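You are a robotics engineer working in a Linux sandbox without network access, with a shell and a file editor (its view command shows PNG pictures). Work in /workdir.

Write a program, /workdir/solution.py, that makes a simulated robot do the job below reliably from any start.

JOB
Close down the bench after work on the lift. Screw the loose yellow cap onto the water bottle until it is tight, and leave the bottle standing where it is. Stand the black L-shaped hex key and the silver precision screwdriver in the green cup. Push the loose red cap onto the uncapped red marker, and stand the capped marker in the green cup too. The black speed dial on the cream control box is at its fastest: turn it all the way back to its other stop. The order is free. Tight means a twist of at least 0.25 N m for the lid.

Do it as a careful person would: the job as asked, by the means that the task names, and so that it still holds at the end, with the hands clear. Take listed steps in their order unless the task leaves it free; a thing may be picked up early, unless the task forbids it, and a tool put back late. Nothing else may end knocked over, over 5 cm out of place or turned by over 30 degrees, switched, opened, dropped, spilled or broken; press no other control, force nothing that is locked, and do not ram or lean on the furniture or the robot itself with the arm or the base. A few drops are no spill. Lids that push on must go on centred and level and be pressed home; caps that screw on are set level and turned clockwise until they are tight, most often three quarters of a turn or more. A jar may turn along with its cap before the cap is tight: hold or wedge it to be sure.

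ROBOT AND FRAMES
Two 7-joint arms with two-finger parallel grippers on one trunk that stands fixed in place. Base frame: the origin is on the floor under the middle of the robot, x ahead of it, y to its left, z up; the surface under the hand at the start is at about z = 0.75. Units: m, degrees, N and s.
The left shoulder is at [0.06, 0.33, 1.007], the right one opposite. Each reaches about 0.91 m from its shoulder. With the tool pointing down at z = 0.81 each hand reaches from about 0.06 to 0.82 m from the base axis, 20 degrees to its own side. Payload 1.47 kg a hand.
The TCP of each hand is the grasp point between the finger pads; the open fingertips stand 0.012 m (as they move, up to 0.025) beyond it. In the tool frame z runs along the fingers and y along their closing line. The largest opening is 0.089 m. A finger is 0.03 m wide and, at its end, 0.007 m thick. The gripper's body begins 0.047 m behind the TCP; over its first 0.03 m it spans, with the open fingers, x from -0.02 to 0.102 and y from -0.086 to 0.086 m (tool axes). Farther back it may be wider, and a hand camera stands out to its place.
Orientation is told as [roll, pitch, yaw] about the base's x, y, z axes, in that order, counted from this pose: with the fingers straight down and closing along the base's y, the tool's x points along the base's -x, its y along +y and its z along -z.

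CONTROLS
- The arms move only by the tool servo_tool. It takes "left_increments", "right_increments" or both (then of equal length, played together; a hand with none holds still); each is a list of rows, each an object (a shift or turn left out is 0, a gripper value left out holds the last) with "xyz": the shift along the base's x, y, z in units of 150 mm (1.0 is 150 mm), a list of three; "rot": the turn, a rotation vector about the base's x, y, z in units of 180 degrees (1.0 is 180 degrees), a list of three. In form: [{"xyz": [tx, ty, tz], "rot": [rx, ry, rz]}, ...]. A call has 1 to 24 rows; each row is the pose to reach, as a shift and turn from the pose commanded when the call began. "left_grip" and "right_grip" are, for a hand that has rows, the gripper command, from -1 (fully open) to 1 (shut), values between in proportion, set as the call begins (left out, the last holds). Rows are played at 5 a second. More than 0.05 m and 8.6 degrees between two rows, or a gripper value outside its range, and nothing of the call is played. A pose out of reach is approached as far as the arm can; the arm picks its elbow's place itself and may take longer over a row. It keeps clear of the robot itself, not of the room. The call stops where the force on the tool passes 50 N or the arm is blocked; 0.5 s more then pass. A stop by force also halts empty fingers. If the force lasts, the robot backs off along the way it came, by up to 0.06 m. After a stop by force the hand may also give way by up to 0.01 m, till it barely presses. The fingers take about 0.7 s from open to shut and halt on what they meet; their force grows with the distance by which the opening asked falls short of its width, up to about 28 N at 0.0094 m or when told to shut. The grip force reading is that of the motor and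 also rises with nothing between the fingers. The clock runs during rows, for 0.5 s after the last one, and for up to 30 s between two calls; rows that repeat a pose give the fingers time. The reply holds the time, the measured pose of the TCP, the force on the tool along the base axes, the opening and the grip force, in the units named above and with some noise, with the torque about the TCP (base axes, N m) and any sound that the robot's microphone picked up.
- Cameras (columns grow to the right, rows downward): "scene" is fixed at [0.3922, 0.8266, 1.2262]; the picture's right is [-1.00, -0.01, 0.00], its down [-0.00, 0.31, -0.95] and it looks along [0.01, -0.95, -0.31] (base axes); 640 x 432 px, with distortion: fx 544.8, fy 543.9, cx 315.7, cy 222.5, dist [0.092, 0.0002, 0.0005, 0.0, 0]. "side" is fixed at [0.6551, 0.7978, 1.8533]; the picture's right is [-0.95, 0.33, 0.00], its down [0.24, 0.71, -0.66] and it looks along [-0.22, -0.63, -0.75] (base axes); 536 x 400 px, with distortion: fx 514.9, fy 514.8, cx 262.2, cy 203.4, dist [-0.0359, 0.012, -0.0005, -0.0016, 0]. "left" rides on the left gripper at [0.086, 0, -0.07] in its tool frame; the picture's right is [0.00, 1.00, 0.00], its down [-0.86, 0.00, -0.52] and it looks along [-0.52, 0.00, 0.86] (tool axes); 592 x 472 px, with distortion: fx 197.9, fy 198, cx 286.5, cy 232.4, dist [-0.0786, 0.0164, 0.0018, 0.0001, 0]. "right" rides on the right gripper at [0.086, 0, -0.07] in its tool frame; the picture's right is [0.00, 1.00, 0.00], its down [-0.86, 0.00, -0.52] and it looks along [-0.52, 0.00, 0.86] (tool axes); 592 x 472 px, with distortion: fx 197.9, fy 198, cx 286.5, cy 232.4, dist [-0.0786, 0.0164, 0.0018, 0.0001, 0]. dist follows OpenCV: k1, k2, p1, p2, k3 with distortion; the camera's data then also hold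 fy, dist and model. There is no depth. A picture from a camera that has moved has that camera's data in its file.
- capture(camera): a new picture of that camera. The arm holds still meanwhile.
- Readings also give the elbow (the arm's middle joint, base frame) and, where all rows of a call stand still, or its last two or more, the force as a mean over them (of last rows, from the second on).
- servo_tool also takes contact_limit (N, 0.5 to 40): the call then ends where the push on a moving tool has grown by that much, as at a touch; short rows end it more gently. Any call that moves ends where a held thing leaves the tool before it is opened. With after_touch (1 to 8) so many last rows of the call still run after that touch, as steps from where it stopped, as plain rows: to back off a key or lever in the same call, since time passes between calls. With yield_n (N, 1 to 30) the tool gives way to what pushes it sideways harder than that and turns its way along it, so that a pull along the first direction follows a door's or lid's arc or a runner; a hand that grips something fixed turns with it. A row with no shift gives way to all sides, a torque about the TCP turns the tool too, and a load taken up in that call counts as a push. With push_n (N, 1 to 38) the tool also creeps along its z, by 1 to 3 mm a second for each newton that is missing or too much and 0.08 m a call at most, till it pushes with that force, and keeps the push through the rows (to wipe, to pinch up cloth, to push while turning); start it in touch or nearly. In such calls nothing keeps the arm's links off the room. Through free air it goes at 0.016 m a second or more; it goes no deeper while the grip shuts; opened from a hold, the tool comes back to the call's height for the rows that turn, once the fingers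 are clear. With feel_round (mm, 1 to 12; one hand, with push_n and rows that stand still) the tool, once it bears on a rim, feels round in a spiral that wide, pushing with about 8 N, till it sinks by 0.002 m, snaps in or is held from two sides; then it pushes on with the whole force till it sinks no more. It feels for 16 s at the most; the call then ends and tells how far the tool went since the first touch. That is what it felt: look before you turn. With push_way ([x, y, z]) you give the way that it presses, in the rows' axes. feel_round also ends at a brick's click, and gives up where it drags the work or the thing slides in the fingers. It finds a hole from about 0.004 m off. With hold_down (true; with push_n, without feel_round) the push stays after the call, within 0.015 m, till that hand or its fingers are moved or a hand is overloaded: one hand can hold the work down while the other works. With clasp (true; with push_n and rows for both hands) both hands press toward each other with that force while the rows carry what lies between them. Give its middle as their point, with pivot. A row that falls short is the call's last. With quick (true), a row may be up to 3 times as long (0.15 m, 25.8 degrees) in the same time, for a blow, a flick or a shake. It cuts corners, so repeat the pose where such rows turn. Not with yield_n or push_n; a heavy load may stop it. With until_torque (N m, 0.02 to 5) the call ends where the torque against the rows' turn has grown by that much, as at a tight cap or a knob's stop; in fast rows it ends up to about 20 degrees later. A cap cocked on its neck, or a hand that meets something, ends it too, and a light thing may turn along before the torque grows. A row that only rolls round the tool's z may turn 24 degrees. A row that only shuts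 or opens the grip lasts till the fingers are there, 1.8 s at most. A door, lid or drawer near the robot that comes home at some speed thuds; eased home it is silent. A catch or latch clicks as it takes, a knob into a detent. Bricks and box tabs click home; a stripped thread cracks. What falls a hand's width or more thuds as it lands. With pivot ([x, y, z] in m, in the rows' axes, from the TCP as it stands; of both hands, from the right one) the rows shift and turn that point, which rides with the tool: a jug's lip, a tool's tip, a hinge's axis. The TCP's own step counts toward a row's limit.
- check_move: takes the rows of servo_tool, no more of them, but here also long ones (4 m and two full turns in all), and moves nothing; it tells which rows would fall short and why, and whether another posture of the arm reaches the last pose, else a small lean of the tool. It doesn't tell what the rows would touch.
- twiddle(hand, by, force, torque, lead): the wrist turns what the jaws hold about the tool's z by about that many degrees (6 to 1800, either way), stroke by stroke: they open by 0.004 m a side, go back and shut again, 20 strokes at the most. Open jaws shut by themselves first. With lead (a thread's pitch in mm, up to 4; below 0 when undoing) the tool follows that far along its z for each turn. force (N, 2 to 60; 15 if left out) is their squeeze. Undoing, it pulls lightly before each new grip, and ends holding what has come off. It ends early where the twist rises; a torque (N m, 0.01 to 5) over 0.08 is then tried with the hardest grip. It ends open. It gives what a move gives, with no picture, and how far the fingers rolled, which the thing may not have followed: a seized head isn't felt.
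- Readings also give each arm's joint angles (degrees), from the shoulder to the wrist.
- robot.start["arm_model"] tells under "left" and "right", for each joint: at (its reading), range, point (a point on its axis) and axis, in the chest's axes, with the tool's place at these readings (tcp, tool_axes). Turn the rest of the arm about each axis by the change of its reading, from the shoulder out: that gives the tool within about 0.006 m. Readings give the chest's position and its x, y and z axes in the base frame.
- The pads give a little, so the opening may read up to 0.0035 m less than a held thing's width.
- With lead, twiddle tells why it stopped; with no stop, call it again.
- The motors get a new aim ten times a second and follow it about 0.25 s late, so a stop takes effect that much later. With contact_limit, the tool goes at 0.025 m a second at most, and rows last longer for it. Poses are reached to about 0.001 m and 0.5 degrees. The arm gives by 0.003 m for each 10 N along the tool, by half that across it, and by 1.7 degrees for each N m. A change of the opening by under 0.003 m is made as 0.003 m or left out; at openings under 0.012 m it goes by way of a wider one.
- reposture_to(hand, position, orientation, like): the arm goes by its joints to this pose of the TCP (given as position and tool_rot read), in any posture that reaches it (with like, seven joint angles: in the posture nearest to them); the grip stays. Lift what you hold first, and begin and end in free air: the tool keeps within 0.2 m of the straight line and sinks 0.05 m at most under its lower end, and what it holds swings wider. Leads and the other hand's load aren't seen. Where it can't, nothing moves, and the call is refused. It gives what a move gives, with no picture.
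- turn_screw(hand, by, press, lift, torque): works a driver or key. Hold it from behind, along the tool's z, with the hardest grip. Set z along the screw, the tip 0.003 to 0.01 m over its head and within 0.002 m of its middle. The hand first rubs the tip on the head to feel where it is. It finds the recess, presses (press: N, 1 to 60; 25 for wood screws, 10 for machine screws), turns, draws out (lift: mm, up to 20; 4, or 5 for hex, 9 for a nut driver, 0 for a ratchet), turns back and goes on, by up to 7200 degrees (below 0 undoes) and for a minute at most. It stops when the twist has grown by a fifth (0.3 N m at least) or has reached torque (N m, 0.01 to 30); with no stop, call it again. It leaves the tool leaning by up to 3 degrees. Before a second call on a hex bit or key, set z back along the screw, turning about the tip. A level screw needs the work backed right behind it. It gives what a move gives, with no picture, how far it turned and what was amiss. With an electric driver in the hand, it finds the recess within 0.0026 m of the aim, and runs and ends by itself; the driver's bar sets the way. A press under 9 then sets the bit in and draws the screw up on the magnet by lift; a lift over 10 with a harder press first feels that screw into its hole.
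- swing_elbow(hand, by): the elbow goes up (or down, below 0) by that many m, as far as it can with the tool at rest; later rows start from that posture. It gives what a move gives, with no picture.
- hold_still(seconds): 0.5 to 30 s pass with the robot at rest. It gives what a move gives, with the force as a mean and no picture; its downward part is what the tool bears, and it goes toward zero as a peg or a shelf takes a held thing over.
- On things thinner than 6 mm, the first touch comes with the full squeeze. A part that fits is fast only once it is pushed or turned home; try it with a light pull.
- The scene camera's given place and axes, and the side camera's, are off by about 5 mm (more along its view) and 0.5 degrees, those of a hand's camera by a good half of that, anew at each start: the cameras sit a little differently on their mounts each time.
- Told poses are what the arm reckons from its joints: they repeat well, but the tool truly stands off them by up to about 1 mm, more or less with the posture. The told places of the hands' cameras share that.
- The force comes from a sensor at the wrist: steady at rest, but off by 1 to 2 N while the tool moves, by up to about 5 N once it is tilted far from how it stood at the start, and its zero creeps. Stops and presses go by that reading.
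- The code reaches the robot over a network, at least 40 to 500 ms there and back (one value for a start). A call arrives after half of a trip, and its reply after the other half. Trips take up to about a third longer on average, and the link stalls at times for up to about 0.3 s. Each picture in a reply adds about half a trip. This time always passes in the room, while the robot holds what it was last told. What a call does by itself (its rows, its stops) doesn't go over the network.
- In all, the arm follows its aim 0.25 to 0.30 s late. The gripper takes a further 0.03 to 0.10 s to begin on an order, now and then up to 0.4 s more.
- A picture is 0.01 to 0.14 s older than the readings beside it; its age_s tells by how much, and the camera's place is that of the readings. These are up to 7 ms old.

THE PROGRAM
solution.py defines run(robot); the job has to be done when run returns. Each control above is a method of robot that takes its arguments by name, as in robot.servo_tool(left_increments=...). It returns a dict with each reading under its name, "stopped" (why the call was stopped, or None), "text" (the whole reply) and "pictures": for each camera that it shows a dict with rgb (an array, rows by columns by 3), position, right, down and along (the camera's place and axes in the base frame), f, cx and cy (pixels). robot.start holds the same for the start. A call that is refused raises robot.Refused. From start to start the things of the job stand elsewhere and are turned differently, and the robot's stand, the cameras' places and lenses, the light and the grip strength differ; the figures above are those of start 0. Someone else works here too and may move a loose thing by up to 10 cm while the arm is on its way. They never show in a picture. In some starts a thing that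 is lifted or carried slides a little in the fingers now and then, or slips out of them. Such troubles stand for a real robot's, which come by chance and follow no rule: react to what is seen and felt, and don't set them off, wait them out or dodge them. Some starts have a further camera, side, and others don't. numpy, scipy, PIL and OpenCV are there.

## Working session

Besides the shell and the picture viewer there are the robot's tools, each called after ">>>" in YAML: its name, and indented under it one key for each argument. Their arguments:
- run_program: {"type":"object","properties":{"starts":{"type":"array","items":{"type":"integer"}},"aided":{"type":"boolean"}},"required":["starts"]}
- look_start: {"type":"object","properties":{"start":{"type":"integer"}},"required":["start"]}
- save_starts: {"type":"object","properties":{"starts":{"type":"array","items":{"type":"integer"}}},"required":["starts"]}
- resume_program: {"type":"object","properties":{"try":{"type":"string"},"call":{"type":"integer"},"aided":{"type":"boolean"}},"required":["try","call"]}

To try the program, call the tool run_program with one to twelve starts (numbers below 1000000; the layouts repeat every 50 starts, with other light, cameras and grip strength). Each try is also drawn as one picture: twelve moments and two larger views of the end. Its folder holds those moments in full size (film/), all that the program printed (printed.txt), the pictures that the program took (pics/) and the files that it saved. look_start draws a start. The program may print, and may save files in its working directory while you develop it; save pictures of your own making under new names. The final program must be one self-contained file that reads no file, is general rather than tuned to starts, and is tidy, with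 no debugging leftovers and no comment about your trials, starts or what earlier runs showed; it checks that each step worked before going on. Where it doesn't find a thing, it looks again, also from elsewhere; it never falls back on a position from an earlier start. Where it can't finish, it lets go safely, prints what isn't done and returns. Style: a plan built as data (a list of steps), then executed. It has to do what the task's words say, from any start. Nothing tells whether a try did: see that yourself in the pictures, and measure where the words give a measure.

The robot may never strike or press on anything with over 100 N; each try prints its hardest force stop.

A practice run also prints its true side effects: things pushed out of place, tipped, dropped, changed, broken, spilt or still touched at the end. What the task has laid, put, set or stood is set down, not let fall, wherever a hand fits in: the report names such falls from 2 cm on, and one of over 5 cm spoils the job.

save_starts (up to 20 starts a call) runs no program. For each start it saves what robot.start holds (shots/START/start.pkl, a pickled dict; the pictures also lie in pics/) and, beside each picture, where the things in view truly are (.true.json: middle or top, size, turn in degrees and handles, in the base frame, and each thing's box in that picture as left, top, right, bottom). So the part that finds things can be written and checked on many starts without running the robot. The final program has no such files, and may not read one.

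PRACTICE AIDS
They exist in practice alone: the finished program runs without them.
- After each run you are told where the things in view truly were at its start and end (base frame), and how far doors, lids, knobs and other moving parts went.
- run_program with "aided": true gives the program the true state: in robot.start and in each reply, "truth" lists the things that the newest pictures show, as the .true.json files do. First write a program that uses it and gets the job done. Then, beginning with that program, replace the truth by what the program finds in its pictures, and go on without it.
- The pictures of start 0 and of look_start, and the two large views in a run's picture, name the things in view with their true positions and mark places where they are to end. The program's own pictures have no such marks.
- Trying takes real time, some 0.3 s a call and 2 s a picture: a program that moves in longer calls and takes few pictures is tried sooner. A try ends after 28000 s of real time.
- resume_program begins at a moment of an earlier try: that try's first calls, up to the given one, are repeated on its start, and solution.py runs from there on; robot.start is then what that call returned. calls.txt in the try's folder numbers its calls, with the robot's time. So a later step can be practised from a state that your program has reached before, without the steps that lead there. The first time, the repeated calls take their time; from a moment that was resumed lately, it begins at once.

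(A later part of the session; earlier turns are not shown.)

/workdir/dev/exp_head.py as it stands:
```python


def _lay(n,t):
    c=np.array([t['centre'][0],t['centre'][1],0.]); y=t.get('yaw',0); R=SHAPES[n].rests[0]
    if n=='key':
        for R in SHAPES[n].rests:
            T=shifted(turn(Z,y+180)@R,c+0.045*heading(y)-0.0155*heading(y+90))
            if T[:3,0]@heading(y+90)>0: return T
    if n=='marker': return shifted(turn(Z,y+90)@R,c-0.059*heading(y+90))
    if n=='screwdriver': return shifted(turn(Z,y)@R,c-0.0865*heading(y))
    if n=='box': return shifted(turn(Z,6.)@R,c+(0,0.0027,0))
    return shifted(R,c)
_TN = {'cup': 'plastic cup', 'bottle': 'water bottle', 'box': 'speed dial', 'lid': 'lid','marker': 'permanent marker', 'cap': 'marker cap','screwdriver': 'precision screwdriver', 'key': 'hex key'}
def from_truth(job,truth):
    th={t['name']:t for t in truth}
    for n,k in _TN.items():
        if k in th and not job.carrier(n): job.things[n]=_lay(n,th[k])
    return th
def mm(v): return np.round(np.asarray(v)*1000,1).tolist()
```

```bash
cd /workdir && grep -n "found\|clutter" runs/029_start23/log.txt | head -12 | cut -c1-220; grep -n "found\|clutter" runs/029_start24/log.txt | head -30| cut -c1-220; sed -n '/104   192/,/110   199/p' runs/029_start23/log.txt | cut -c1-250; cat dev/off.py
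```

```text
2: 14    28   found cup at [542.0, 220.0, 800.0] err [3.0, -1.6, 0.0] tilt 0/0
3: 14    28   found box at [795.0, 44.0, 804.0] err [2.6, -3.2, -0.0] head 5.1 dialyaw 70.0
4: 14    28   found bottle at [532.0, -53.0, 856.0] err [-1.6, 4.0, 0.5] tilt 0/0
5: 14    28   found marker at [500.0, 49.0, 759.0] err [0.7, -1.1, 0.0] dyaw -0.6
6: 14    28   found lid at [700.0, -152.0, 756.0] err [0.1, -1.7, 0.5] tilt 0/0
7: 14    28   found cap at [421.0, 209.0, 773.0] err [0.9, -1.7, 0.0] tilt 0/0
8: 14    28   found screwdriver at [538.0, -609.0, 758.0] err [-89.7, -327.1, -0.5] dyaw -147.5
9: 14    28   found key at [418.0, 141.0, 753.0] err [0.7, -0.4, 0.8] dyaw -0.8
10: 14    28   clutter 3084 top [[1.12, 0.83], [0.73, 0.85], [0.36, 0.85], [0.35, 0.84], [0.35, -0.62], [1.09, -0.63], [1.2, -0.61], [1.2, 0.14]]
57:146   258     found cup at [542.0, 220.0, 800.0] err [3.0, -1.6, 0.0] tilt 0/0
58:146   258     found box at [793.0, 45.0, 804.0] err [1.0, -1.9, -0.0] head 5.6 dialyaw 0.0
59:146   258     found marker at [500.0, 49.0, 759.0] err [0.7, -1.1, 0.0] dyaw -0.6
2: 14    28   found cup at [523.0, 250.0, 800.0] err [-1.0, 0.0, 0.0] tilt 0/0
3: 14    28   found box at [741.0, 43.0, 804.0] err [-0.8, -3.6, -0.0] head 5.2 dialyaw 70.0
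4: 14    28   found bottle at [355.0, -146.0, 856.0] err [3.4, -3.2, 0.5] tilt 0/0
5: 14    28   found marker at [448.0, 48.0, 759.0] err [-0.9, -1.8, 0.0] dyaw -0.2
6: 14    28   found lid at [650.0, -150.0, 756.0] err [-0.3, -0.3, 0.5] tilt 0/0
7: 14    28   found cap at [369.0, 211.0, 773.0] err [-0.8, -0.5, 0.0] tilt 0/0
8: 14    28   found screwdriver at [505.0, -611.0, 758.0] err [193.4, -314.3, -0.5] dyaw 99.0
9: 14    28   found key at [434.0, 434.0, 753.0] err [-0.1, -0.6, 0.8] dyaw -0.0
10: 14    28   clutter 10556 top [[1.06, 0.83], [0.44, 0.83], [0.31, 0.75], [0.31, -0.62], [1.04, -0.65], [1.2, -0.51], [1.2, 0.14]]
23: 37    81    found cup at [523.0, 250.0, 800.0] err [-1.0, 0.0, 0.0] tilt 0/0
24: 37    81    found box at [741.0, 43.0, 804.0] err [-0.8, -3.6, -0.0] head 5.2 dialyaw 70.0
25: 37    81    found bottle at [355.0, -146.0, 856.0] err [3.4, -3.2, 0.5] tilt 0/0
26: 37    81    found marker at [448.0, 48.0, 759.0] err [-0.9, -1.8, 0.0] dyaw -0.2
27: 37    81    found lid at [565.0, -333.0, 766.0] err [-4.3, -1.8, 10.0] dyaw 146.3
28: 37    81    found cap at [369.0, 211.0, 773.0] err [-0.8, -0.5, 0.0] tilt 0/0
29: 37    81    found screwdriver at [505.0, -611.0, 758.0] err [193.4, -314.3, -0.5] dyaw 99.0
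30: 37    81    found key at [434.0, 434.0, 753.0] err [-0.1, -0.6, 0.8] dyaw -0.0
31: 37    81    clutter 10556 top [[1.06, 0.83], [0.44, 0.83], [0.31, 0.75], [0.31, -0.62], [1.04, -0.65], [1.2, -0.51], [1.2, 0.14]]
40: 46    98    TROUBLE found no way to pick up the lid
51: 54   116    TROUBLE found no way to pick up the lid
62: 61   128    TROUBLE found no way to pick up the lid
85:104   212    found cup at [523.0, 250.0, 800.0] err [-1.0, 0.0, 0.0] tilt 0/0
86:104   212    found box at [741.0, 45.0, 804.0] err [0.1, -2.7, -0.0] head 5.3 dialyaw -0.0
87:104   212    found bottle at [355.0, -146.0, 856.0] err [3.4, -3.2, 0.5] tilt 0/0
88:104   212    found marker at [448.0, 48.0, 759.0] err [-0.9, -1.8, 0.0] dyaw -0.2
89:104   212    found lid at [576.0, -333.0, 766.0] err [7.3, -2.2, 10.0] dyaw -7.1
90:104   212    found cap at [369.0, 211.0, 773.0] err [-0.8, -0.5, 0.0] tilt 0/0
91:104   212    found screwdriver at [505.0, -611.0, 758.0] err [193.4, -314.3, -0.5] dyaw 99.0
92:104   212    found key at [425.0, 426.0, 753.0] err [0.5, 0.8, 0.8] dyaw -0.5
93:104   212    clutter 10556 top [[1.06, 0.83], [0.44, 0.83], [0.31, 0.75], [0.31, -0.62], [1.04, -0.65], [1.2, -0.51], [1.2, 0.14]]
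104   192   slide right
108   197      . r 1 rows {'right_grip': 0.51} -> [318.9, 122.0, 773.4] op 22.1 F [-0.4, -0.3, -0.1] M [0.02, -0.05, 0.04] None thud, thud []
110   199    refit key None (true [0.834, -0.218, 0.002])
"""Offline: rebuild the job and its views from the pickles of a dev run."""
import sys,pickle,json,glob,time
exec(''.join(open(f).read() for f in sorted(glob.glob('src/[a-z]_*.py'))))
exec(open('dev/exp_head.py').read())
def load(f): return pickle.load(open(f,'rb'))
S0=load('shots/0/start.pkl')
def rundir(r): return 'runs/'+r
def job_at(r,*ns):
    """job as it was at the last of the looks, and the views"""
    ds=[load(rundir(r)+'/s%03d.pkl'%n) for n in ns]; d=ds[-1]
    class R: start={**S0,**d['state']}
    job=Job(R); job.__dict__.update(d['job']); job.rig.state.update(d['state'])
    job.truth={}
    for x in ds: job.truth.update(x['truth'])
    def st(s):
        if len(s)==5: return s
        h,pic,T,p=s; return (h,pic,T,p[:7],p[7:]) if h=='left' else (h,pic,T,p[7:14],p[:7]+p[14:])
    return job,[job.view(*st(x['stance'])) for x in ds]
def centre(name,T):
    if name=='box': return at(T,(0,-0.0027,0.054))
    if name=='capped marker': return at(T,(0,0,0.059))
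    if name=='screwdriver': return at(T,(0,0,0.0865))
    if 'bottle' in name or name=='neck': return at(T,(0,0,0.1065))
    return at(T,SHAPES[name].middle)
_TN.update({'capped marker':'permanent marker','closed bottle':'water bottle','neck':'water bottle'})
def err(job,name,T):
    t=job.truth.get(_TN[name]); return None if t is None or T is None else mm(centre(name,T)-t['centre'])
def cue_image(v):
    m=v.cues(); im=np.zeros(v.rgb.shape,np.float32)
    for k,c in(('steel',(110,110,110)),('pale',(145,145,145)),('red',(0,0,255)),('yellow',(0,255,255)),('green',(0,200,0)),('blue',(255,60,0))): im+=m[k][...,None]*np.array(c)
    im[v.backed==0]=im[v.backed==0]*0.7+(60,50,0); im[v.seen==0]=im[v.seen==0]*0.5+(80,0,80); return im.clip(0,255).astype(np.uint8)
def tile(v,items,size=380,cue=False,focus=0,pad=25):
    """crop round items[focus] with all items=(name,T) drawn"""
    im=cue_image(v) if cue else v.rgb[...,::-1].astype(np.uint8)
    p=v.project(apply(items[focus][1],SHAPES[items[focus][0]].outline)); p=np.clip(p,0,v.rgb.shape[1::-1]); c=(p.min(0)+p.max(0))/2; s=np.ptp(p,axis=0).max()+2*pad; k=size/s
    M=np.array([[k,0,size/2-k*c[0]],[0,k,size/2-k*c[1]]]); im=cv2.warpAffine(im,M,(size,size),flags=cv2.INTER_CUBIC)
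    for j,(n,T) in enumerate(items):
        for piece in pieces_of(n,T):
            if v.depth(piece).min()>0.01:
                q=v.project(piece)@M[:,:2].T+M[:,2]; cv2.polylines(im,[cv2.convexHull(np.round(np.clip(q,-4000,4000)*16).astype(np.int32))],True,[(255,0,255),(255,255,0),(0,255,0)][j%3],1,cv2.LINE_AA,4)
    return im
def sheet(ims,n=4,out='dev/m.png'):
    ims=list(ims)
    while len(ims)%n: ims.append(ims[0]*0)
    cv2.imwrite(out,np.vstack([np.hstack(ims[k:k+n]) for k in range(0,len(ims),n)]))
def truth_of(i):
    th={}
    for f in glob.glob(f'shots/{i}/pics/*.true.json'):
        for t in json.load(open(f))['things']: th[t['name']]=t
    return th
def looks_of(d): return sorted(int(f[-7:-4]) for f in glob.glob(d+'/s*.pkl'))
```

View /workdir/runs/029_start23/film.png

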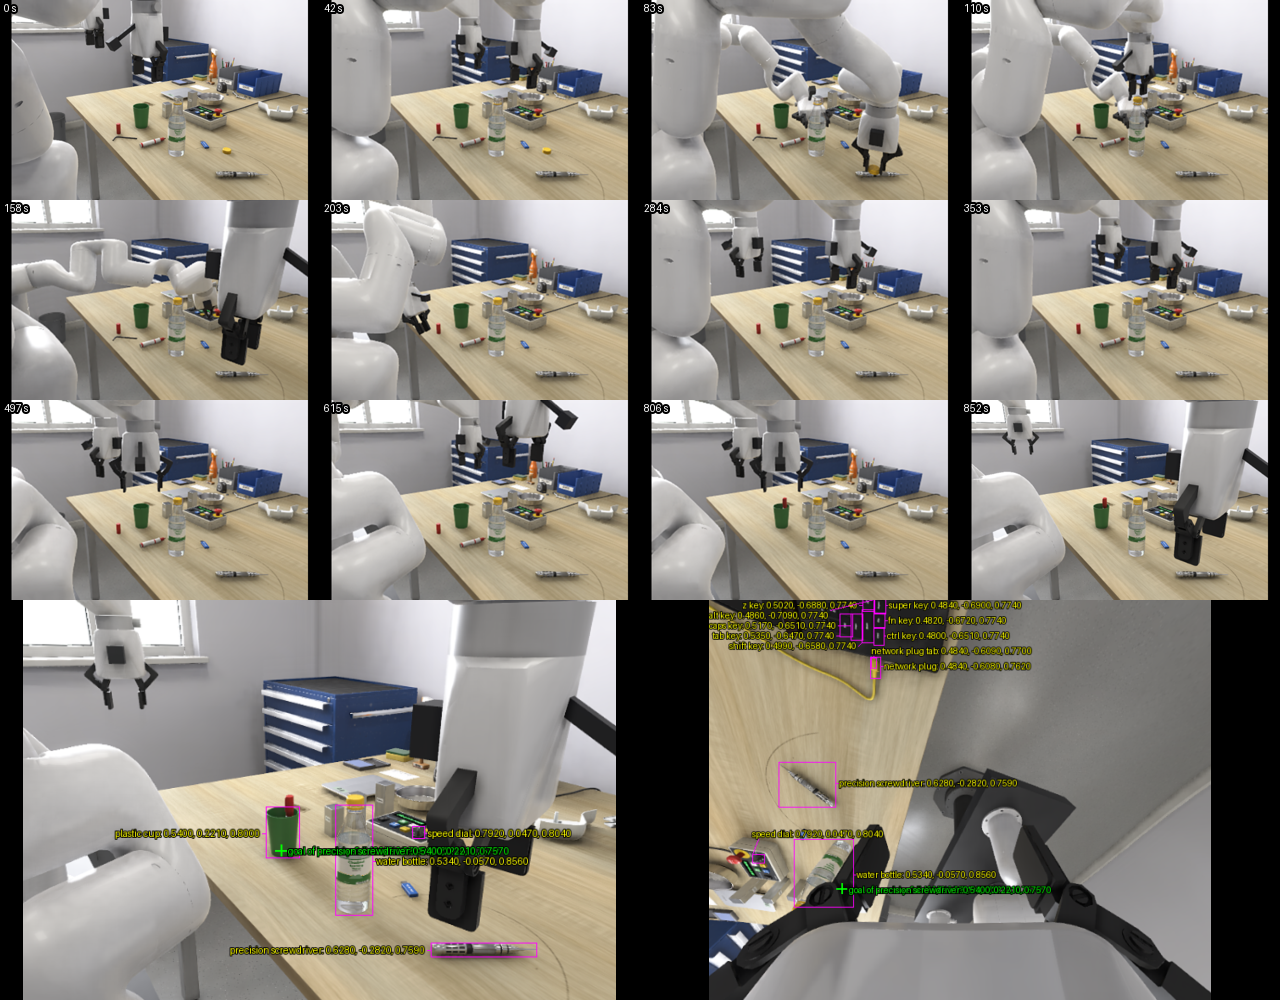

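```bash
cd /workdir && cat src/c_vision.py
```

```text
# ---------------------------------------------------------------- pictures

BENCH = (0.2, 0.92, -0.62, 0.62)        # the part of the bench that is searched: x from, to, y from, to
WITHIN_REACH = 0.9                      # from the base axis
WOOD = np.array([1.1, 1.0, 0.78])       # the hue of the bench top, to which each picture is balanced
GREY_CUES = ("pale", "label", "steel", "clutter")
NOISE = 0.6                             # of a cue in one pixel, allowing for the errors that neighbours share


def ramp(value, zero, one):
    return np.clip((value - zero) / (one - zero), 0.0, 1.0).astype(np.float32)


def through_lens(picture, points):
    """Pixels of points that are given in the camera's own axes."""
    depth = np.maximum(points[..., 2], 0.005)
    x, y = np.clip(points[..., 0] / depth, -3, 3), np.clip(points[..., 1] / depth, -3, 3)
    k1, k2, p1, p2, k3 = picture.get("dist", np.zeros(5))
    r2 = x * x + y * y
    radial = 1 + r2 * (k1 + r2 * (k2 + r2 * k3))
    u = x * radial + 2 * p1 * x * y + p2 * (r2 + 2 * x * x)
    v = y * radial + p1 * (r2 + 2 * y * y) + 2 * p2 * x * y
    fx, fy = picture["f"], picture.get("fy", picture["f"])
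    return np.stack([fx * u + picture["cx"] - 0.5, fy * v + picture["cy"] - 0.5], -1)


def told_camera(picture):
    return frame(picture["position"], picture["along"], picture["right"])


def sample(image, pixels):
    return ndimage.map_coordinates(image, [pixels[..., 1], pixels[..., 0]], order=1)


def paint(canvas, pixels, value):
    hull = cv2.convexHull(np.round(np.clip(pixels, -4000, 4000) * 16).astype(np.int32))
    cv2.fillConvexPoly(canvas, hull, value, shift=4)


# Edges of a finger's outline: from, to (x, y outward of the pad, z from the tip) and which way is outside.
FINGER_EDGES = np.array([[(0.009, 0.0007, 0), (-0.009, 0.0007, 0), (0, -1, 1)],
                         [(-0.0157, 0.0007, -0.006), (-0.0157, 0.0007, -0.028), (-1, -1, 0)],
                         [(0.016, 0.007, -0.004), (0.016, 0.007, -0.010), (0, 1, 0)],
                         [(0.016, 0.008, -0.021), (0.016, 0.008, -0.032), (0, 1, 0)],
                         [(0.014, 0.0037, 0), (0.014, 0.0057, 0), (0, 0, 1)]])


def find_mount(pictures, mount, opening):
    """Corrects a hand camera's place in the tool frame by where its pictures show the open fingers."""
    start, end, outward = np.swapaxes(FINGER_EDGES, 0, 1)
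    edge = np.linspace(start, end, 8) + (0, opening / 2, fingertip(opening))
    points, along, outward = (np.concatenate([a, a * (1, -1, 1)]).reshape(-1, 3)
                              for a in np.broadcast_arrays(edge, unit(end - start), outward))

    def pixels(shift, nudge=0.0):
        return through_lens(pictures[0], (points + nudge - mount[:3, 3] - shift[..., None, :]) @ mount[:3, :3])

    zero = np.zeros(3)
    normal = unit(pixels(zero, 1e-4 * along) - pixels(zero))[:, ::-1] * (1, -1)
    normal *= np.sign(np.sum(normal * (pixels(zero, 1e-4 * outward) - pixels(zero)), 1))[:, None]
    grey = np.max([picture["rgb"].mean(2) for picture in pictures], 0)
    shifts = np.array(list(itertools.product(np.arange(-0.01, 0.0101, 0.001), repeat=3)))
    tried = pixels(shifts)
    contrast = sample(np.sqrt(grey), tried + 1.5 * normal) - sample(np.sqrt(grey), tried - 1.5 * normal)
    shift = shifts[contrast.sum(1).argmax()]
    across = np.arange(-3, 3.01, 0.25)
    for _ in range(2):
        profile = sample(grey, pixels(shift)[:, None] + across[:, None] * normal[:, None])
        dark, light = profile[:, :3].mean(1, keepdims=True), profile[:, -3:].mean(1, keepdims=True)
        covered = np.clip((light - profile) / np.maximum(light - dark, 1), 0, 1).sum(1, keepdims=True)
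        found = pixels(shift) + (across[0] + 0.25 * (covered - 0.5)) * normal
        sharp = (light - dark)[:, 0] > 30
        shift = least_squares(lambda s: np.r_[np.sum((pixels(s) - found) * normal, 1) * sharp / 0.3, s / 0.004],
                              shift, loss="soft_l1", x_scale=1e-3).x
    return shifted(mount, shift)


def gripper_outlines(opening):
    """Convex pieces, in the tool frame, that cover what the hand hides from its own camera."""
    tip, half = fingertip(opening), opening / 2
    sections = [[(0.0, tip), (0.0085, tip), (0.0085, tip - 0.04), (0.0, tip - 0.04)],
                [(0.008, tip - 0.011), (0.0125, tip - 0.011), (0.0125, tip - 0.04), (0.008, tip - 0.04)],
                [(-0.003, tip - 0.04), (0.015, tip - 0.036), (0.043, tip - 0.06), (0.06 - half, -0.09),
                 (0.01 - half, -0.055)]]
    pieces = [np.array([(x, s * (half + y), z) for x in (-width, width) for y, z in section])
              for s in (-1, 1) for section, width in zip(sections, (0.016, 0.01, 0.0155))]
    return pieces + [np.array([(x, s * 0.053, z) for s in (-1, 1) for x, z in
                               ((-0.02, -0.046), (0.023, -0.046), (0.034, -0.08), (0.04, -0.11), (-0.02, -0.11))])]


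class View:
    """One picture with its camera's pose, its colour cues and the pixels in which they can be trusted."""

    def __init__(self, picture, camera, wood=WOOD, other_arm=()):
        self.picture, self.camera, self.inverse = picture, camera, np.linalg.inv(camera)
        self.rgb = picture["rgb"].astype(np.float32)
        self.unique, self.seen, self.backed = np.ones((3,) + self.rgb.shape[:2], np.uint8)
        self.wood, self.other_arm, self.maps = wood, other_arm, None

    def project(self, points):
        return through_lens(self.picture, points @ self.inverse[:3, :3].T + self.inverse[:3, 3])

    def depth(self, points):
        return (points - self.camera[:3, 3]) @ self.camera[:3, 2]

    def cover(self, pieces):
        mask = np.zeros_like(self.seen)
        for piece in pieces:
            if self.depth(piece).max() > 0.01:
                paint(mask, self.project(piece), 1)
        return mask

    def hiding(self, alike=(), before=(), behind=()):
        """A copy of this view that allows for pieces like the thing sought, before it or behind it.

        A colour counts even where it may be hidden, but its absence does not; what is behind spoils only grey cues.
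        """
        view = copy.copy(self)
        alike, before, behind = (1 - cv2.dilate(self.cover(pieces), np.ones((5, 5), np.uint8))
                                 for pieces in (alike, before, behind))
        view.unique, view.seen, view.backed = self.unique & alike, self.seen & alike & before, self.backed & behind
        return view

    def back_with(self, top):
        """Notes where the bench top, a convex outline, is the background: grey things stand out only there."""
        picture, (rows, columns) = self.picture, self.seen.shape
        pixels = np.stack(np.meshgrid(np.arange(2.0, columns, 4), np.arange(2.0, rows, 4)), -1)
        lens = np.array([[picture["f"], 0, picture["cx"]], [0, picture.get("fy", picture["f"]), picture["cy"]], Z])
        rays = cv2.undistortPoints(pixels.reshape(-1, 1, 2), lens, np.array(picture.get("dist", np.zeros(5)), float))
        rays = np.pad(rays[:, 0], ((0, 0), (0, 1)), constant_values=1.0) @ self.camera[:3, :3].T
        spots = self.camera[:3, 3] + rays * ((TABLE - self.camera[2, 3]) / np.minimum(rays[:, 2:], -1e-6))
        backed = lies_within(top, spots, 0.006).reshape(pixels.shape[:2]).astype(np.uint8)
        self.backed = cv2.resize(backed, (columns, rows), interpolation=cv2.INTER_NEAREST)

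    def trusted(self, cue):
        if cue in GREY_CUES:
            return (self.seen & self.backed).astype(np.float32)
        return (self.seen | self.unique & (self.cues()[cue] > 0.6) if cue else self.seen).astype(np.float32)

    def at_points(self, cue, points):
        """The cue, or with None the colour, where a grid of points is seen, and how far it is trusted there."""
        pixels = self.project(points).astype(np.float32)
        trusted = cv2.remap(self.trusted(cue), pixels, None, cv2.INTER_LINEAR) * (self.depth(points) > 0.02)
        return cv2.remap(self.cues()[cue] if cue else self.rgb, pixels, None, cv2.INTER_LINEAR), trusted

    def wood_colour(self):
        """The hue of the bench top in this picture, or the one given if little of the bench is seen."""
        colours, seen = self.at_points(None, level_grid((0.33, 0.8, -0.45, 0.5), TABLE, 0.008))
        r, g, b = colours[seen > 0.9].T + 1
        woody = (r > g) & (g > b) & (r < 1.35 * g) & (b > 0.5 * g) & (r > 1.15 * b) & (g > 50) & (r < 252)
        if woody.sum() > 150:
            return np.array([np.median(r[woody] / g[woody]), 1.0, np.median(b[woody] / g[woody])])
        return self.wood

    def cues(self):
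        """For each colour cue, how surely each pixel has it."""
        if self.maps is None:
            self.wood = self.wood_colour()
            r, g, b = np.moveaxis(self.rgb / (self.wood / WOOD).astype(np.float32), 2, 0)
            maps = {"red": ramp((r - g - abs(g - b)) / (r + 15), 0.08, 0.45),
                    "yellow": ramp((b + 8) / (np.minimum(r, g) + 8), 0.72, 0.48) * ramp(r / (g + 1), 0.85, 1.0),
                    "green": ramp((g - np.maximum(r, b)) / (g + 12), 0.04, 0.24),
                    "blue": ramp((b - r) / (b + 25), 0.15, 0.35) * ramp(b / (g + 1), 1.0, 1.15)}
            maps["yellow"] *= ramp(g / (r + 1), 0.5, 0.62)
            plain = 1 - np.max(list(maps.values()), 0)
            glare = ramp(self.rgb[..., 0], 244, 252)
            grey = ramp((b + 6) / (r + 6), 0.79, 0.91) * plain
            woody = np.minimum(plain, 1 - grey * (1 - glare)) * self.seen * (g > 45) + 1e-4
            light = (g + 1) / (cv2.blur(woody * (g + 1), (41, 41)) / cv2.blur(woody, (41, 41)))
            dark = np.maximum(ramp(light, 0.86, 0.52), ramp(g, 45, 25)) * plain
            maps["pale"] = grey * ramp(light, 0.45, 0.7) * (1 - glare * ramp(self.rgb[..., 2], 250, 238))
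            maps["label"] = np.maximum(maps["pale"], maps["green"])
            maps["steel"] = np.maximum(grey * (1 - glare), dark)
            maps["clutter"] = np.max([maps["steel"], maps["pale"], 1 - plain], 0)
            self.maps = maps
        return self.maps


def level_grid(region, height, step):
    x, y = np.meshgrid(np.arange(region[0], region[1], step), np.arange(region[2], region[3], step))
    return np.stack([x, y, np.full_like(x, height)], -1)


def lies_within(outline, points, margin):
    """Which points lie, seen from above, inside a convex counterclockwise outline by that margin."""
    inward = unit(np.roll(outline, -1, 0) - outline)[:, ::-1] * (-1, 1)
    return (points[..., :2] @ inward.T - np.sum(outline * inward, 1)).min(-1) > margin


def pieces_of(name, T):
    return [apply(T, part.outline) for part in SHAPES[name].parts]


# ---------------------------------------------------------------- finding things

class Patch:
    """The bit of a view round a thing, in which drawings of the thing are compared with the cues."""
    FINE = 4

    def __init__(self, view, shape, T, blur):
        self.view, self.shape, self.blur = view, shape, blur
        points = apply(T, np.concatenate([part.outline for part in shape.parts if part.cue]))
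        pixels = view.project(points)
        self.step = int(np.sqrt(np.prod(np.minimum(np.ptp(pixels, axis=0), 400)) / 9000)) + 1
        margin = (3 * blur + 4) * self.step
        self.low = np.maximum(pixels.min(0) - margin, 0).astype(int)
        self.size = ((np.minimum(pixels.max(0) + margin, view.seen.shape[::-1]) - self.low) // self.step).astype(int)
        self.pixel = self.step * view.depth(points.mean(0)) / view.picture["f"]
        self.usable = self.size.min() > 6 and view.depth(points).min() > 0.015
        if self.usable:
            seen = np.array([self.cut(view.trusted(cue)) for cue in shape.cues])
            self.seen, drawn = seen * (1 - self.draw(T, ["clear"])), self.draw(T, shape.cues)
            reach = np.ones((2 * int(2 * blur + 2) + 1,) * 2, np.uint8)
            self.near = np.array([cv2.dilate((layer > 0).astype(np.uint8), reach) > 0 for layer in drawn])
            self.cues = self.smooth([self.cut(view.cues()[cue]) for cue in shape.cues])
            whole = [sum(cv2.contourArea(cv2.convexHull(view.project(apply(T, part.outline)).astype(np.float32)))
                         for part in shape.parts if part.cue == cue) for cue in shape.cues]
            self.shares = np.minimum((drawn * seen).sum((1, 2)) * self.step ** 2 / np.maximum(whole, 1.0), 1.0)
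            self.share = self.shares.mean()
            self.usable = self.share > 0.12

    def cut(self, image):
        (u, v), (w, h) = self.low, self.size * self.step
        return cv2.resize(image[v:v + h, u:u + w], tuple(self.size), interpolation=cv2.INTER_AREA)

    def smooth(self, layers):
        return np.array([cv2.GaussianBlur(layer, (0, 0), self.blur) for layer in layers * self.seen]) * self.near

    def draw(self, T, cues):
        canvas = np.zeros(self.size[::-1] * self.FINE, np.uint8)
        parts = [part for part in self.shape.parts if part.cue in cues]
        eye = at(np.linalg.inv(T), self.view.camera[:3, 3])
        for part in sorted(parts, key=lambda part: -np.linalg.norm(part.outline.mean(0) - eye)):
            pixels = self.view.project(apply(T, part.outline))
            paint(canvas, (pixels - self.low + 0.5) * self.FINE / self.step - 0.5, cues.index(part.cue) + 1)
        return np.array([cv2.resize((canvas == k + 1).astype(np.float32), tuple(self.size),
                                    interpolation=cv2.INTER_AREA) for k in range(len(cues))])

    def misfit(self, T):
        return (self.smooth(self.draw(T, self.shape.cues)) - self.cues)[self.near]

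    def slack(self, T):
        """How the misfit changes with the likely errors of each cue's spread and strength."""
        drawn = self.draw(T, self.shape.cues)
        spread = np.hypot(*np.gradient(drawn, axis=(1, 2))) * (0.7 / self.step + 0.0007 / self.pixel)
        alone = np.eye(len(drawn))[:, :, None, None]
        return np.stack([self.smooth(change)[self.near] for change in (*(alone * spread), *(alone * 0.2 * drawn))], 1)

    def overlaps(self, T):
        """For each cue, what drawing and picture have in common over their union, a pixel's shift allowed."""
        drawn = self.smooth(self.draw(T, self.shape.cues))
        tried = np.array([np.roll(drawn, shift, (1, 2)) for shift in itertools.product((-1, 0, 1), repeat=2)])
        return (np.minimum(tried, self.cues).sum((2, 3)) / (np.maximum(tried, self.cues).sum((2, 3)) + 1e-6)).max(0)


def patches_of(shape, T, views, blur):
    return [patch for patch in (Patch(view, shape, T, blur) for view in views) if patch.usable]


def best_views(shape, T, views, count=3):
    """Those of the views that show most of the thing, and from nearest."""
    def worth(patch):
        return patch.share ** 2 / np.linalg.norm(patch.view.camera[:3, 3] - at(T, shape.middle))
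    return [patch.view for patch in sorted(patches_of(shape, T, views, 0.9), key=worth, reverse=True)[:count]]


def match_of(shape, T, views, blur=0.9):
    """How well the views show the cues of the thing at this pose: 1 is perfect; a hidden cue tells nothing."""
    shares, overlaps = np.full(len(shape.cues), 1e-6), np.zeros(len(shape.cues))
    for patch in patches_of(shape, T, views, blur):
        shares, overlaps = shares + patch.shares, overlaps + patch.shares * patch.overlaps(T)
    hidden = np.maximum(0.25 - shares, 0.0)
    return float(np.exp(np.log((overlaps + hidden * 0.6 * shape.least_match) / (shares + hidden) + 1e-3).mean()))


def is_there(shape, T, views, least):
    """Whether one of the views has the thing's place in plain sight, and its cues there."""
    return any(patch.shares.min() > 0.5 and patch.overlaps(T).min() > least
               for patch in patches_of(shape, T, views, 1.6))


def refine(shape, T, views, shifts, spins=(), about=None, blurs=(3.0, 1.6, 0.8)):
    """Fits a pose to the views. The shifts and spins (round about) are the errors that it is likely to have.

    Besides, each view may see the thing shifted by the error of its own camera.
    """
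    about = shape.middle if about is None else about
    centre, lever = at(T, about), np.linalg.norm(shape.outline - about, axis=1).max()
    twists = block_diag(np.reshape(shifts, (-1, 3)), np.reshape(spins, (-1, 3)))
    count, amounts, seeing = len(twists), np.zeros(len(twists) + 3 * len(views)), []
    for k, view in enumerate(views):
        sight = centre - view.camera[:3, 3]
        axes, distance = frame(centre, sight, view.camera[:3, 0])[:3, :3].T, np.linalg.norm(sight)
        pixel = distance / view.picture["f"]
        across, along = np.hypot(0.7 * pixel, 0.0005), np.hypot(2 * pixel * distance / lever, 0.002)
        effects = np.pad(twists, ((0, 3 * len(views)), (0, 0)))
        effects[count + 3 * k:count + 3 * k + 3, :3] = axes * [[across], [across], [along]]
        probes = block_diag(axes * [[1], [1], [distance / lever]], unit(np.reshape(spins, (-1, 3))) / lever)
        seeing.append((view, effects, probes))

    def moved(twist):
        return pose(centre + twist[:3], Rotation.from_rotvec(twist[3:]).as_matrix()) @ pose(-centre) @ T

    def judge(tried):
        misfit = np.concatenate([patch.misfit(moved(tried @ effects)) for patch, effects in patches]) / NOISE
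        excused = slack.T @ misfit
        return misfit, misfit @ misfit - excused @ excuse @ excused + tried @ tried

    for blur in blurs:
        patches, slopes, slacks, in_pixels = [], [], [], []
        for view, effects, probes in seeing:
            twist = amounts @ effects
            patch = Patch(view, shape, moved(twist), blur)
            if patch.usable:
                patches.append((patch, effects))
                in_pixels.append(effects @ np.linalg.pinv(patch.pixel * probes))
                changes = [patch.misfit(moved(twist + half)) - patch.misfit(moved(twist - half))
                           for half in 0.5 * patch.pixel * probes]
                slopes.append((in_pixels[-1] @ changes).T / NOISE)
                slacks.append(patch.slack(moved(twist)) / NOISE)
        if not patches:
            break
        slack = block_diag(*slacks)
        J = np.hstack([np.vstack(slopes), slack])
        excuse, solver = (np.linalg.inv(M.T @ M + np.eye(M.shape[1])) for M in (slack, J))
        (misfit, cost), stride = judge(amounts), 2 * blur
        for _ in range(7):
            step = -(solver @ (J.T @ misfit + np.pad(amounts, (0, slack.shape[1]))))[:len(amounts)]
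            pixels = np.abs(step @ np.hstack(in_pixels)).max() + 1e-9
            tried = amounts + step * min(1.0, stride / pixels)
            new_misfit, new_cost = judge(tried)
            if new_cost < cost:
                amounts, misfit, cost = tried, new_misfit, new_cost
            else:
                stride = min(stride, pixels) / 3
            if min(stride, pixels) < 0.05 * blur:
                break
    return moved(amounts[:count] @ twists)


def guesses(shape, rest, views, region, top, count):
    """Likely poses in the region, from plans of the cues that are searched with plans of the thing.

    They lie on the bench top within reach; steel lies well inside it, since its dark borders look like steel.
    """
    step = 0.0025
    centred = shifted(rest, -at(rest, shape.middle) * (1, 1, 0))
    half = int(np.linalg.norm(apply(centred, shape.outline)[:, :2], axis=1).max() / step) + 5
    poses = turn(Z, np.arange(0, 360, 7.5 if shape.has_heading(rest) else 360)) @ centred
    scores = 1.0
    for cue in shape.cues:
        outlines = [part.outline for part in shape.parts if part.cue == cue]
        grid = level_grid(region, apply(rest, np.concatenate(outlines))[:, 2].mean(), step)
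        values, trusted = np.swapaxes([view.at_points(cue, grid) for view in views], 0, 1)
        plan = cv2.GaussianBlur((values * trusted).sum(0) / np.maximum(trusted.sum(0), 0.7), (0, 0), 0.8)
        layers = []
        for T in poses:
            inside = np.zeros((2 * half + 1,) * 2, np.uint8)
            for outline in outlines:
                paint(inside, apply(T, outline)[:, :2] / step + half, 1)
            around = cv2.dilate(inside, np.ones((9, 9), np.uint8)) - cv2.dilate(inside, np.ones((3, 3), np.uint8))
            kernel = inside / inside.sum() - (1.8 if cue == "steel" else 1.0) * around / around.sum()
            layers.append(cv2.filter2D(plan, -1, kernel.astype(np.float32), borderType=cv2.BORDER_CONSTANT))
        scores = scores * np.maximum(layers, 0.0)
    possible = lies_within(top, grid, 0.025 * ("steel" in shape.cues)) & (np.hypot(*grid.T[:2]).T < WITHIN_REACH)
    best, found = scores.max(0) * possible, []
    while len(found) < count and best.max() > 0.03 ** len(shape.cues):
        row, column = np.unravel_index(best.argmax(), best.shape)
        found.append(shifted(poses[scores[:, row, column].argmax()], grid[row, column] * (1, 1, 0)))
        cv2.circle(best, (int(column), int(row)), 12, 0.0, -1)
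    return found


def settle_on_bench(shape, T, views):
    """The resting pose near T that fits the views best, and its match."""
    views = best_views(shape, T, views)
    T = refine(shape, T, views, (0.02 * X, 0.02 * Y), [0.3 * Z] * shape.has_heading(T))
    match = match_of(shape, T, views)
    return T, min(match, 1.8 * match_of(shape.telltale, T, views)) if shape.telltale else match


def end_for_end(shape, T):
    return turned(T, at(T, shape.spheres[:, :3].mean(0)), T[:3, 0] if abs(T[2, 2]) > 0.9 else Z, 180.0)


def search(name, views, top, earlier, region=BENCH, last=None):
    """The pose at which the thing rests on the bench top, or None. Its last pose and an upright one are favoured.

    What the earlier views show as well was there when the thing was not, and only resembles it. With no last pose,
    the thing has to be in sight in more than one view.
    """
    shape = SHAPES[name]
    fits = [] if last is None else [(*settle_on_bench(shape, last, views), 0.06)]
    for rest in shape.rests if not fits or fits[0][1] < 0.7 else []:
        starts = guesses(shape, rest, views, region, top, 8)
        starts.sort(key=lambda T: -match_of(shape, T, best_views(shape, T, views), 1.5))
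        fits += [(*settle_on_bench(shape, T, views), 0.0) for T in starts[:4 - len(shape.rests)]]
    fits = [fit for fit in fits if fit[2] or not is_there(shape, fit[0], earlier, 0.45 * fit[1])]
    if last is None:
        fits = [fit for fit in fits if sum(patch.shares.min() for patch in patches_of(shape, fit[0], views, 0.9)) > 1.4]
    T, match, _ = max(fits, key=lambda fit: fit[1] + fit[2] - 0.1 * shape.has_heading(fit[0]), default=(None, 0.0, 0.0))
    if match > 0.3 and shape.round and shape.has_heading(T):
        other, other_match = settle_on_bench(shape, end_for_end(shape, T), views)
        if other_match > match + 0.03 * (last is not None):
            T, match = other, other_match
    return T if match >= shape.least_match else None


def hollowness(view, T, height, radius):
    """How much darker the middle of a round thing's end is than its rim."""
    rings = heading(np.arange(0.0, 360.0, 10.0)) * radius * np.array([0.2, 0.45, 0.78, 0.84, 0.9])[:, None, None]
    light = sample(view.rgb[..., 0], view.project(apply(T, rings + height * Z)))
    return 1 - np.median(light[:2]) / (np.median(light[2:].max(0)) + 1)


def seen_aside(view, T, stretch, radius, aside):
    """How far toward aside the view shows a red stretch of a round thing from its axis; None if it is not plain."""
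    across, shifts = np.arange(-0.018, 0.018, 0.0002), np.arange(-0.005, 0.005, 0.00005)
    grid = apply(T, np.linspace(*stretch, 8)[:, None] * Z)[:, None] + across[:, None] * aside
    slope = ndimage.gaussian_filter1d(view.at_points("red", grid)[0].mean(0), 4.0, order=1)
    rise, fall = np.interp(shifts - radius, across, slope), -np.interp(shifts + radius, across, slope)
    best = (rise + fall).argmax()
    return shifts[best] if min(rise[best], fall[best]) > 0.02 else None


def disc(size):
    return cv2.getStructuringElement(cv2.MORPH_ELLIPSE, (size, size))


def cup_evidence(view, cup):
    """For each pixel, how much speaks for something thin and dark, something pale, and something red in the cup."""
    cues, wall = view.cues(), SHAPES["cup"].outline
    mouth, floor, middle = (view.cover([apply(cup, wall[(wall[:, 2] > 0) == at_rim] * (scale, scale, 1))])
                            for at_rim, scale in ((True, 0.94), (False, 1.12), (False, 0.68)))
    crease, outside = floor - middle, view.backed & 1 - view.cover([apply(cup, wall * (1.1, 1.1, 1))])
    if not (mouth.any() and floor.any()):
        return np.zeros((3,) + mouth.shape)
    r, g, b = np.moveaxis(np.log(cv2.GaussianBlur(view.rgb.astype(np.float32), (0, 0), 0.9) + 6), 2, 0)
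    pale = ramp(r - np.median(r[mouth > 0]), 0.2, 0.6) * (1 - 0.7 * cues["green"])
    glare = cv2.dilate((pale > 0.5).astype(np.uint8), disc(3))
    darker, greyer = (cv2.morphologyEx(layer, cv2.MORPH_BLACKHAT, disc(11))
                      for layer in (np.where(glare, np.median(g[floor > 0]), g), g - (r + b) / 2))
    dark = 2 * np.maximum(ramp(darker, 0.07, 0.2) * (1 - glare), ramp(greyer, 0.1, 0.25)) - 1
    busy = ramp(cv2.blur(cv2.morphologyEx(g, cv2.MORPH_GRADIENT, disc(3)), (5, 5)), 0.12, 0.3)
    pale = 2 * np.where(mouth, np.maximum(pale, busy * (0.5 - 0.25 * crease)), cues["clutter"]) - (1 - 0.8 * floor)
    not_red = 1 - cv2.dilate(cues["red"], np.ones((5, 5)))
    return view.seen * np.array([np.minimum(dark, 1 - 0.8 * crease) * mouth * not_red,
                                 pale * (mouth | outside) * not_red, 2 * cues["red"] - 1])


def explained(shape, poses, view, evidence):
    """For each pose of a thing in the cup, the sum of the evidence under its drawing, and the sum of its size."""
    parts = sorted(shape.parts, key=lambda part: at(poses[0], part.outline.mean(0))[2])
    outlines = [view.project(apply(poses, part.outline[::3])) for part in parts]
    corners = np.concatenate(outlines, 1).reshape(-1, 2)
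    (u, v), (right, bottom) = np.clip([corners.min(0), corners.max(0) + 2], 0, view.seen.shape[::-1]).astype(int)
    layers, sums = evidence[:, v:bottom, u:right], []
    for pieces in zip(*outlines):
        canvas = np.zeros(layers.shape[1:], np.uint8)
        for part, piece in zip(parts, pieces):
            paint(canvas, piece - (u, v), 1 + (part.cue == "red"))
        under = np.concatenate([layers[0][canvas == 1], layers[1][canvas == 2]])
        sums.append((under.sum(), abs(under).sum()))
    return np.array(sums).T


def find_bench_top(views):
    """The convex outline of the bare wood that the views show."""
    grid = level_grid((0.1, 1.2, -1.0, 1.0), TABLE, 0.005)
    clutter, trusted = np.swapaxes([view.at_points("clutter", grid) for view in views], 0, 1)
    wood = (np.sum(np.where(clutter < 0.3, 1, -2) * (trusted > 0.9), 0) > 0).astype(np.uint8)
    labels, count = ndimage.label(cv2.morphologyEx(wood, cv2.MORPH_OPEN, np.ones((7, 7), np.uint8)))
    largest = labels == 1 + np.bincount(labels.ravel(), minlength=2)[1:].argmax()
    hull = cv2.convexHull(grid[largest][:, :2].astype(np.float32))
    return cv2.approxPolyDP(hull, 0.004, True)[:, 0].astype(float)


def find_clutter(views):
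    """Points that fill whatever else stands on the bench: the places through which no view sees bare wood."""
    grid = level_grid(BENCH, TABLE, 0.006)
    tops = np.full(grid.shape[:2], -1.0, np.float32)
    for height in np.arange(0.004, 0.22, 0.008):
        clutter, trusted = np.swapaxes([view.at_points("clutter", grid + height * Z) for view in views], 0, 1)
        solid = ((trusted > 0.9).sum(0) >= 3) & (np.where(trusted > 0.9, clutter, 1.0).min(0) > 0.45)
        tops[cv2.morphologyEx(solid.astype(np.uint8), cv2.MORPH_OPEN, np.ones((2, 2), np.uint8)) > 0] = height
    tops = cv2.dilate(tops, np.ones((3, 3), np.uint8))
    return np.concatenate([grid[tops >= height] + height * Z for height in np.arange(0.0035, 0.22, 0.008)])


def fence_of(top):
    """Points over the left and right ends of the bare bench top, beyond which anything may stand."""
    feet = np.concatenate([np.linspace(a, b, 2 + int(np.linalg.norm(b - a) / 0.012))
                           for a, b in zip(top, np.roll(top, -1, 0)) if abs(b - a)[0] > 0.5 * abs(b - a)[1]])
    feet = np.pad(feet[(abs(feet[:, 1]) > 0.5) & (feet[:, 0] < BENCH[1])], ((0, 0), (0, 1)))
    return np.concatenate([feet + (TABLE + height) * Z for height in np.arange(0.0, 0.25, 0.012)])


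def dial_angle(box, view):
    """Where the dial's white pointer stands, in degrees from the middle of its swing."""
    along, across = np.meshgrid(np.linspace(0.004, 0.011, 8), (-0.0027, -0.0005, 0.0005, 0.0027))
    strip = np.stack([along, across, np.full_like(along, DIAL_TOP)], -1).reshape(-1, 3)
    angles = np.arange(-50.0, 50.5, 1.0)
    nudges = np.pad(list(itertools.product(np.arange(-0.0012, 0.0013, 0.0003), repeat=2)), ((0, 0), (0, 1)))
    points = apply(box @ pose(nudges)[:, None] @ turn(Z, angles), strip)
    light = sample(view.rgb.mean(2) * view.seen, view.project(points)).reshape(points.shape[:2] + along.shape)
    contrast = (light[:, :, 1:3].mean(2) - light[:, :, ::3].max(2)).mean(-1)
    contrast = (contrast * np.exp(-np.sum(nudges ** 2, 1) / 0.003 ** 2)[:, None]).max(0)
    return angles[contrast.argmax()] if contrast.max() > 12 else None
```

```bash
cd /workdir && cat src/b_shapes.py dev/surv.py
```

```text
# ---------------------------------------------------------------- what the things look like

@dataclass
class Part:
    """A convex piece of a thing: its colour cue, the points of its outline and spheres that fill it."""
    cue: str
    outline: np.ndarray
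    spheres: np.ndarray


def drum(cue, low, high, radius, top_radius=None, place=np.eye(4), hollow=False):
    top_radius = radius if top_radius is None else top_radius
    circle = heading(np.arange(0.0, 360.0, 15.0 if radius < 0.02 else 7.5))
    rings = np.linspace((low, radius), (high, top_radius), 2 + int((high - low) / 0.005))
    wall = circle * rings[:, None, 1:] + Z * rings[:, None, :1]
    if hollow:
        spheres = np.pad(wall.reshape(-1, 3), ((0, 0), (0, 1)))
    elif radius < 0.01:
        inset = np.minimum(rings[:, 1] * 0.8, (high - low) / 2)
        spheres = np.pad(np.stack([np.clip(rings[:, 0], low + inset, high - inset), rings[:, 1]], 1), ((0, 0), (2, 0)))
    else:
        spheres = np.pad(np.concatenate([wall[:, ::2] * (k, k, 1) for k in (0.3, 0.65, 1.0)], 1).reshape(-1, 3),
                         ((0, 0), (0, 1)))
    return Part(cue, apply(place, wall[[0, -1]].reshape(-1, 3)), moved_spheres(place, spheres))


def block(cue, xs, ys, zs):
    lattice = [np.linspace(a, b, 2 + int((b - a) / 0.007)) for a, b in (xs, ys, zs)]
    return Part(cue, np.array(list(itertools.product(xs, ys, zs))), np.array(list(itertools.product(*lattice, [0.0]))))


@dataclass
class Shape:
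    """A thing in its own frame, z along its axis. Parts without a cue are solid but are not compared."""
    parts: list
    rests: list                 # the poses in which it can rest on the bench at the origin
    least_match: float = 0.5
    round: bool = True
    telltale: object = None     # a small piece of it without which it is something else

    def __post_init__(self):
        self.outline = np.concatenate([part.outline for part in self.parts])
        self.spheres = np.concatenate([part.spheres for part in self.parts])
        self.middle = (self.outline.min(0) + self.outline.max(0)) / 2
        self.cues = sorted({part.cue for part in self.parts} - {"", "clear"})

    def has_heading(self, T):
        return not self.round or bool(abs(T[2, 2]) < 0.9)


def lying(radius, side=Y):
    return frame((0, 0, TABLE + radius), X, side)


UPRIGHT = pose((0, 0, TABLE))
CUP_HEIGHT, CUP_FLOOR, CUP_FOOT, CUP_RIM = 0.1, 0.003, 0.027, 0.0365
BOTTLE_RADIUS, BOTTLE_HEIGHT = 0.032, 0.213
LID_RADIUS, LID_HEIGHT, LID_LOOSE, LID_TIGHT = 0.016, 0.013, 0.2065, 0.2035
PEN_RADIUS, NECK_RADIUS, BARREL_END, NECK_END, MARKER_LENGTH, CAP_LENGTH = 0.009, 0.006, 0.089, 0.108, 0.118, 0.046
KEY_LENGTH, KEY_ARM, KEY_RADIUS = 0.0925, 0.0335, 0.0028
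DRIVER_LENGTH, DRIVER_RADIUS = 0.166, 0.0083
PANEL, KEY_TOP, DIAL_TOP, DIAL_WIDTH, DIAL_SWING = 0.045, 0.0535, 0.065, 0.007, 35.0

BARREL = [drum("red", 0.0, 0.009, PEN_RADIUS), drum("pale", 0.009, 0.059, PEN_RADIUS),
          drum("red", 0.059, 0.064, PEN_RADIUS), drum("pale", 0.064, BARREL_END, PEN_RADIUS)]
NIB = [drum("red", BARREL_END, NECK_END, NECK_RADIUS), drum("red", NECK_END, MARKER_LENGTH, 0.0018)]
BOTTLE = [drum("", 0.0, 0.135, BOTTLE_RADIUS), drum("", 0.135, 0.196, BOTTLE_RADIUS, 0.013),
          drum("label", 0.02, 0.145, BOTTLE_RADIUS - 0.002)]
NECK = [drum("yellow", 0.1976, 0.2018, 0.0152), drum("clear", 0.2018, BOTTLE_HEIGHT, 0.0135)]
DRIVER = [drum("steel", 0.0, 0.005, 0.0045, 0.008), drum("steel", 0.005, 0.0555, DRIVER_RADIUS),
          drum("steel", 0.0555, 0.0645, 0.0077), drum("steel", 0.0645, 0.1215, 0.0075, 0.0062),
          drum("steel", 0.1215, 0.1385, 0.0055, 0.0022), drum("steel", 0.1385, DRIVER_LENGTH, 0.0011)]
STOP_BUTTON = pose((0.0598, 0, 0))

SHAPES = {
    "cup": Shape([drum("green", 0.0, CUP_HEIGHT, CUP_FOOT, CUP_RIM, hollow=True)], [UPRIGHT], 0.5),
    "bottle": Shape(BOTTLE + NECK, [UPRIGHT], 0.22),
    "neck": Shape(NECK, [UPRIGHT], 0.45),
    "closed bottle": Shape(BOTTLE + [drum("yellow", 0.198, LID_TIGHT + LID_HEIGHT, LID_RADIUS)], [UPRIGHT], 0.4),
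    "box": Shape([block("", (-0.02, 0.103), (-0.028, 0.148), (0.0, PANEL)),
                  block("", (-0.001, 0.027), (0.113, 0.128), (PANEL, 0.056)),
                  block("", (0.023, 0.041), (0.033, 0.051), (PANEL, KEY_TOP)),
                  block("yellow", (-0.0063, 0.0117), (0.033, 0.051), (PANEL, KEY_TOP)),
                  block("blue", (-0.0063, 0.0117), (0.0666, 0.0846), (PANEL, KEY_TOP)),
                  block("green", (0.023, 0.041), (0.0666, 0.0846), (PANEL, KEY_TOP)),
                  drum("yellow", PANEL - 0.0005, PANEL, 0.0225, place=STOP_BUTTON),
                  drum("red", PANEL, 0.065, 0.0075, place=STOP_BUTTON),
                  drum("red", 0.065, 0.075, 0.0175, 0.016, place=STOP_BUTTON),
                  drum("", 0.075, 0.082, 0.016, 0.01, place=STOP_BUTTON)], [UPRIGHT], 0.35, round=False),
    "lid": Shape([drum("yellow", 0.0, 0.0105, 0.0157), drum("yellow", 0.0105, LID_HEIGHT, 0.0157, 0.0138)],
                 [UPRIGHT, lying(LID_RADIUS)]),
    "cap": Shape([drum("red", 0.0, CAP_LENGTH, PEN_RADIUS)], [UPRIGHT, lying(PEN_RADIUS)]),
    "marker": Shape(BARREL + NIB, [lying(PEN_RADIUS)], 0.42),
    "capped marker": Shape(BARREL + [drum("red", BARREL_END, BARREL_END + CAP_LENGTH, PEN_RADIUS)],
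                           [lying(PEN_RADIUS)], 0.42),
    "key": Shape([drum("steel", 0.003, KEY_LENGTH, KEY_RADIUS),
                  drum("steel", 0.003, KEY_ARM, KEY_RADIUS, place=turn(Y, 90.0))],
                 [lying(KEY_RADIUS), lying(KEY_RADIUS, -Y)], 0.55, round=False,
                 telltale=Shape([drum("clear", -0.005, KEY_LENGTH, 0.007),
                                 drum("steel", 0.007, KEY_ARM, KEY_RADIUS, place=turn(Y, 90.0))], [])),
    "screwdriver": Shape(DRIVER, [lying(0.0085)], 0.58),
}
"""Offline re-run of the first survey on stored runs."""
exec(open('dev/off.py').read())
runs=sys.argv[1:] or [d[5:] for d in sorted(glob.glob('runs/*')) if d[5:8]>='017' and glob.glob(d+'/s900.pkl')]
for r in runs:
    ns=[n for n in looks_of('runs/'+r) if n not in (0,900)]
    first=[0,900]+ns[:4]
    ds=[load(f'runs/{r}/s%03d.pkl'%n) for n in first+ns[4:6]]
    job,_=job_at(r,ns[4]); job.things={}; job.held={}; job.in_cup={}; job.earlier=[]; job.wood=dict.fromkeys(HANDS,WOOD)
    job.truth={}
    for d in ds[:6]: job.truth.update(d['truth'])
    job.top=None; views=[job.view(*d['stance']) for d in ds[:6]]
    job.top=find_bench_top(job.without_others(views))
    for v in views: v.back_with(job.top)
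    out=[]
    for name in job.loose:
        vs=job.without_others(views,name); T=search(name,vs,job.top,[])
        if T is None: out.append(name[:3]+' NONE'); continue
        job.things[name]=T; e=err(job,name,T); e=-1 if e is None else np.linalg.norm(e[:2]); bv=best_views(SHAPES[name],T,vs)
        out.append('%s %.2f/%d%s'%(name[:3],match_of(SHAPES[name],T,bv),len(bv),' ERR%.0f'%e if e>6 else ' ?'*int(e<0)))
    print(r,' '.join(out),flush=True)
```

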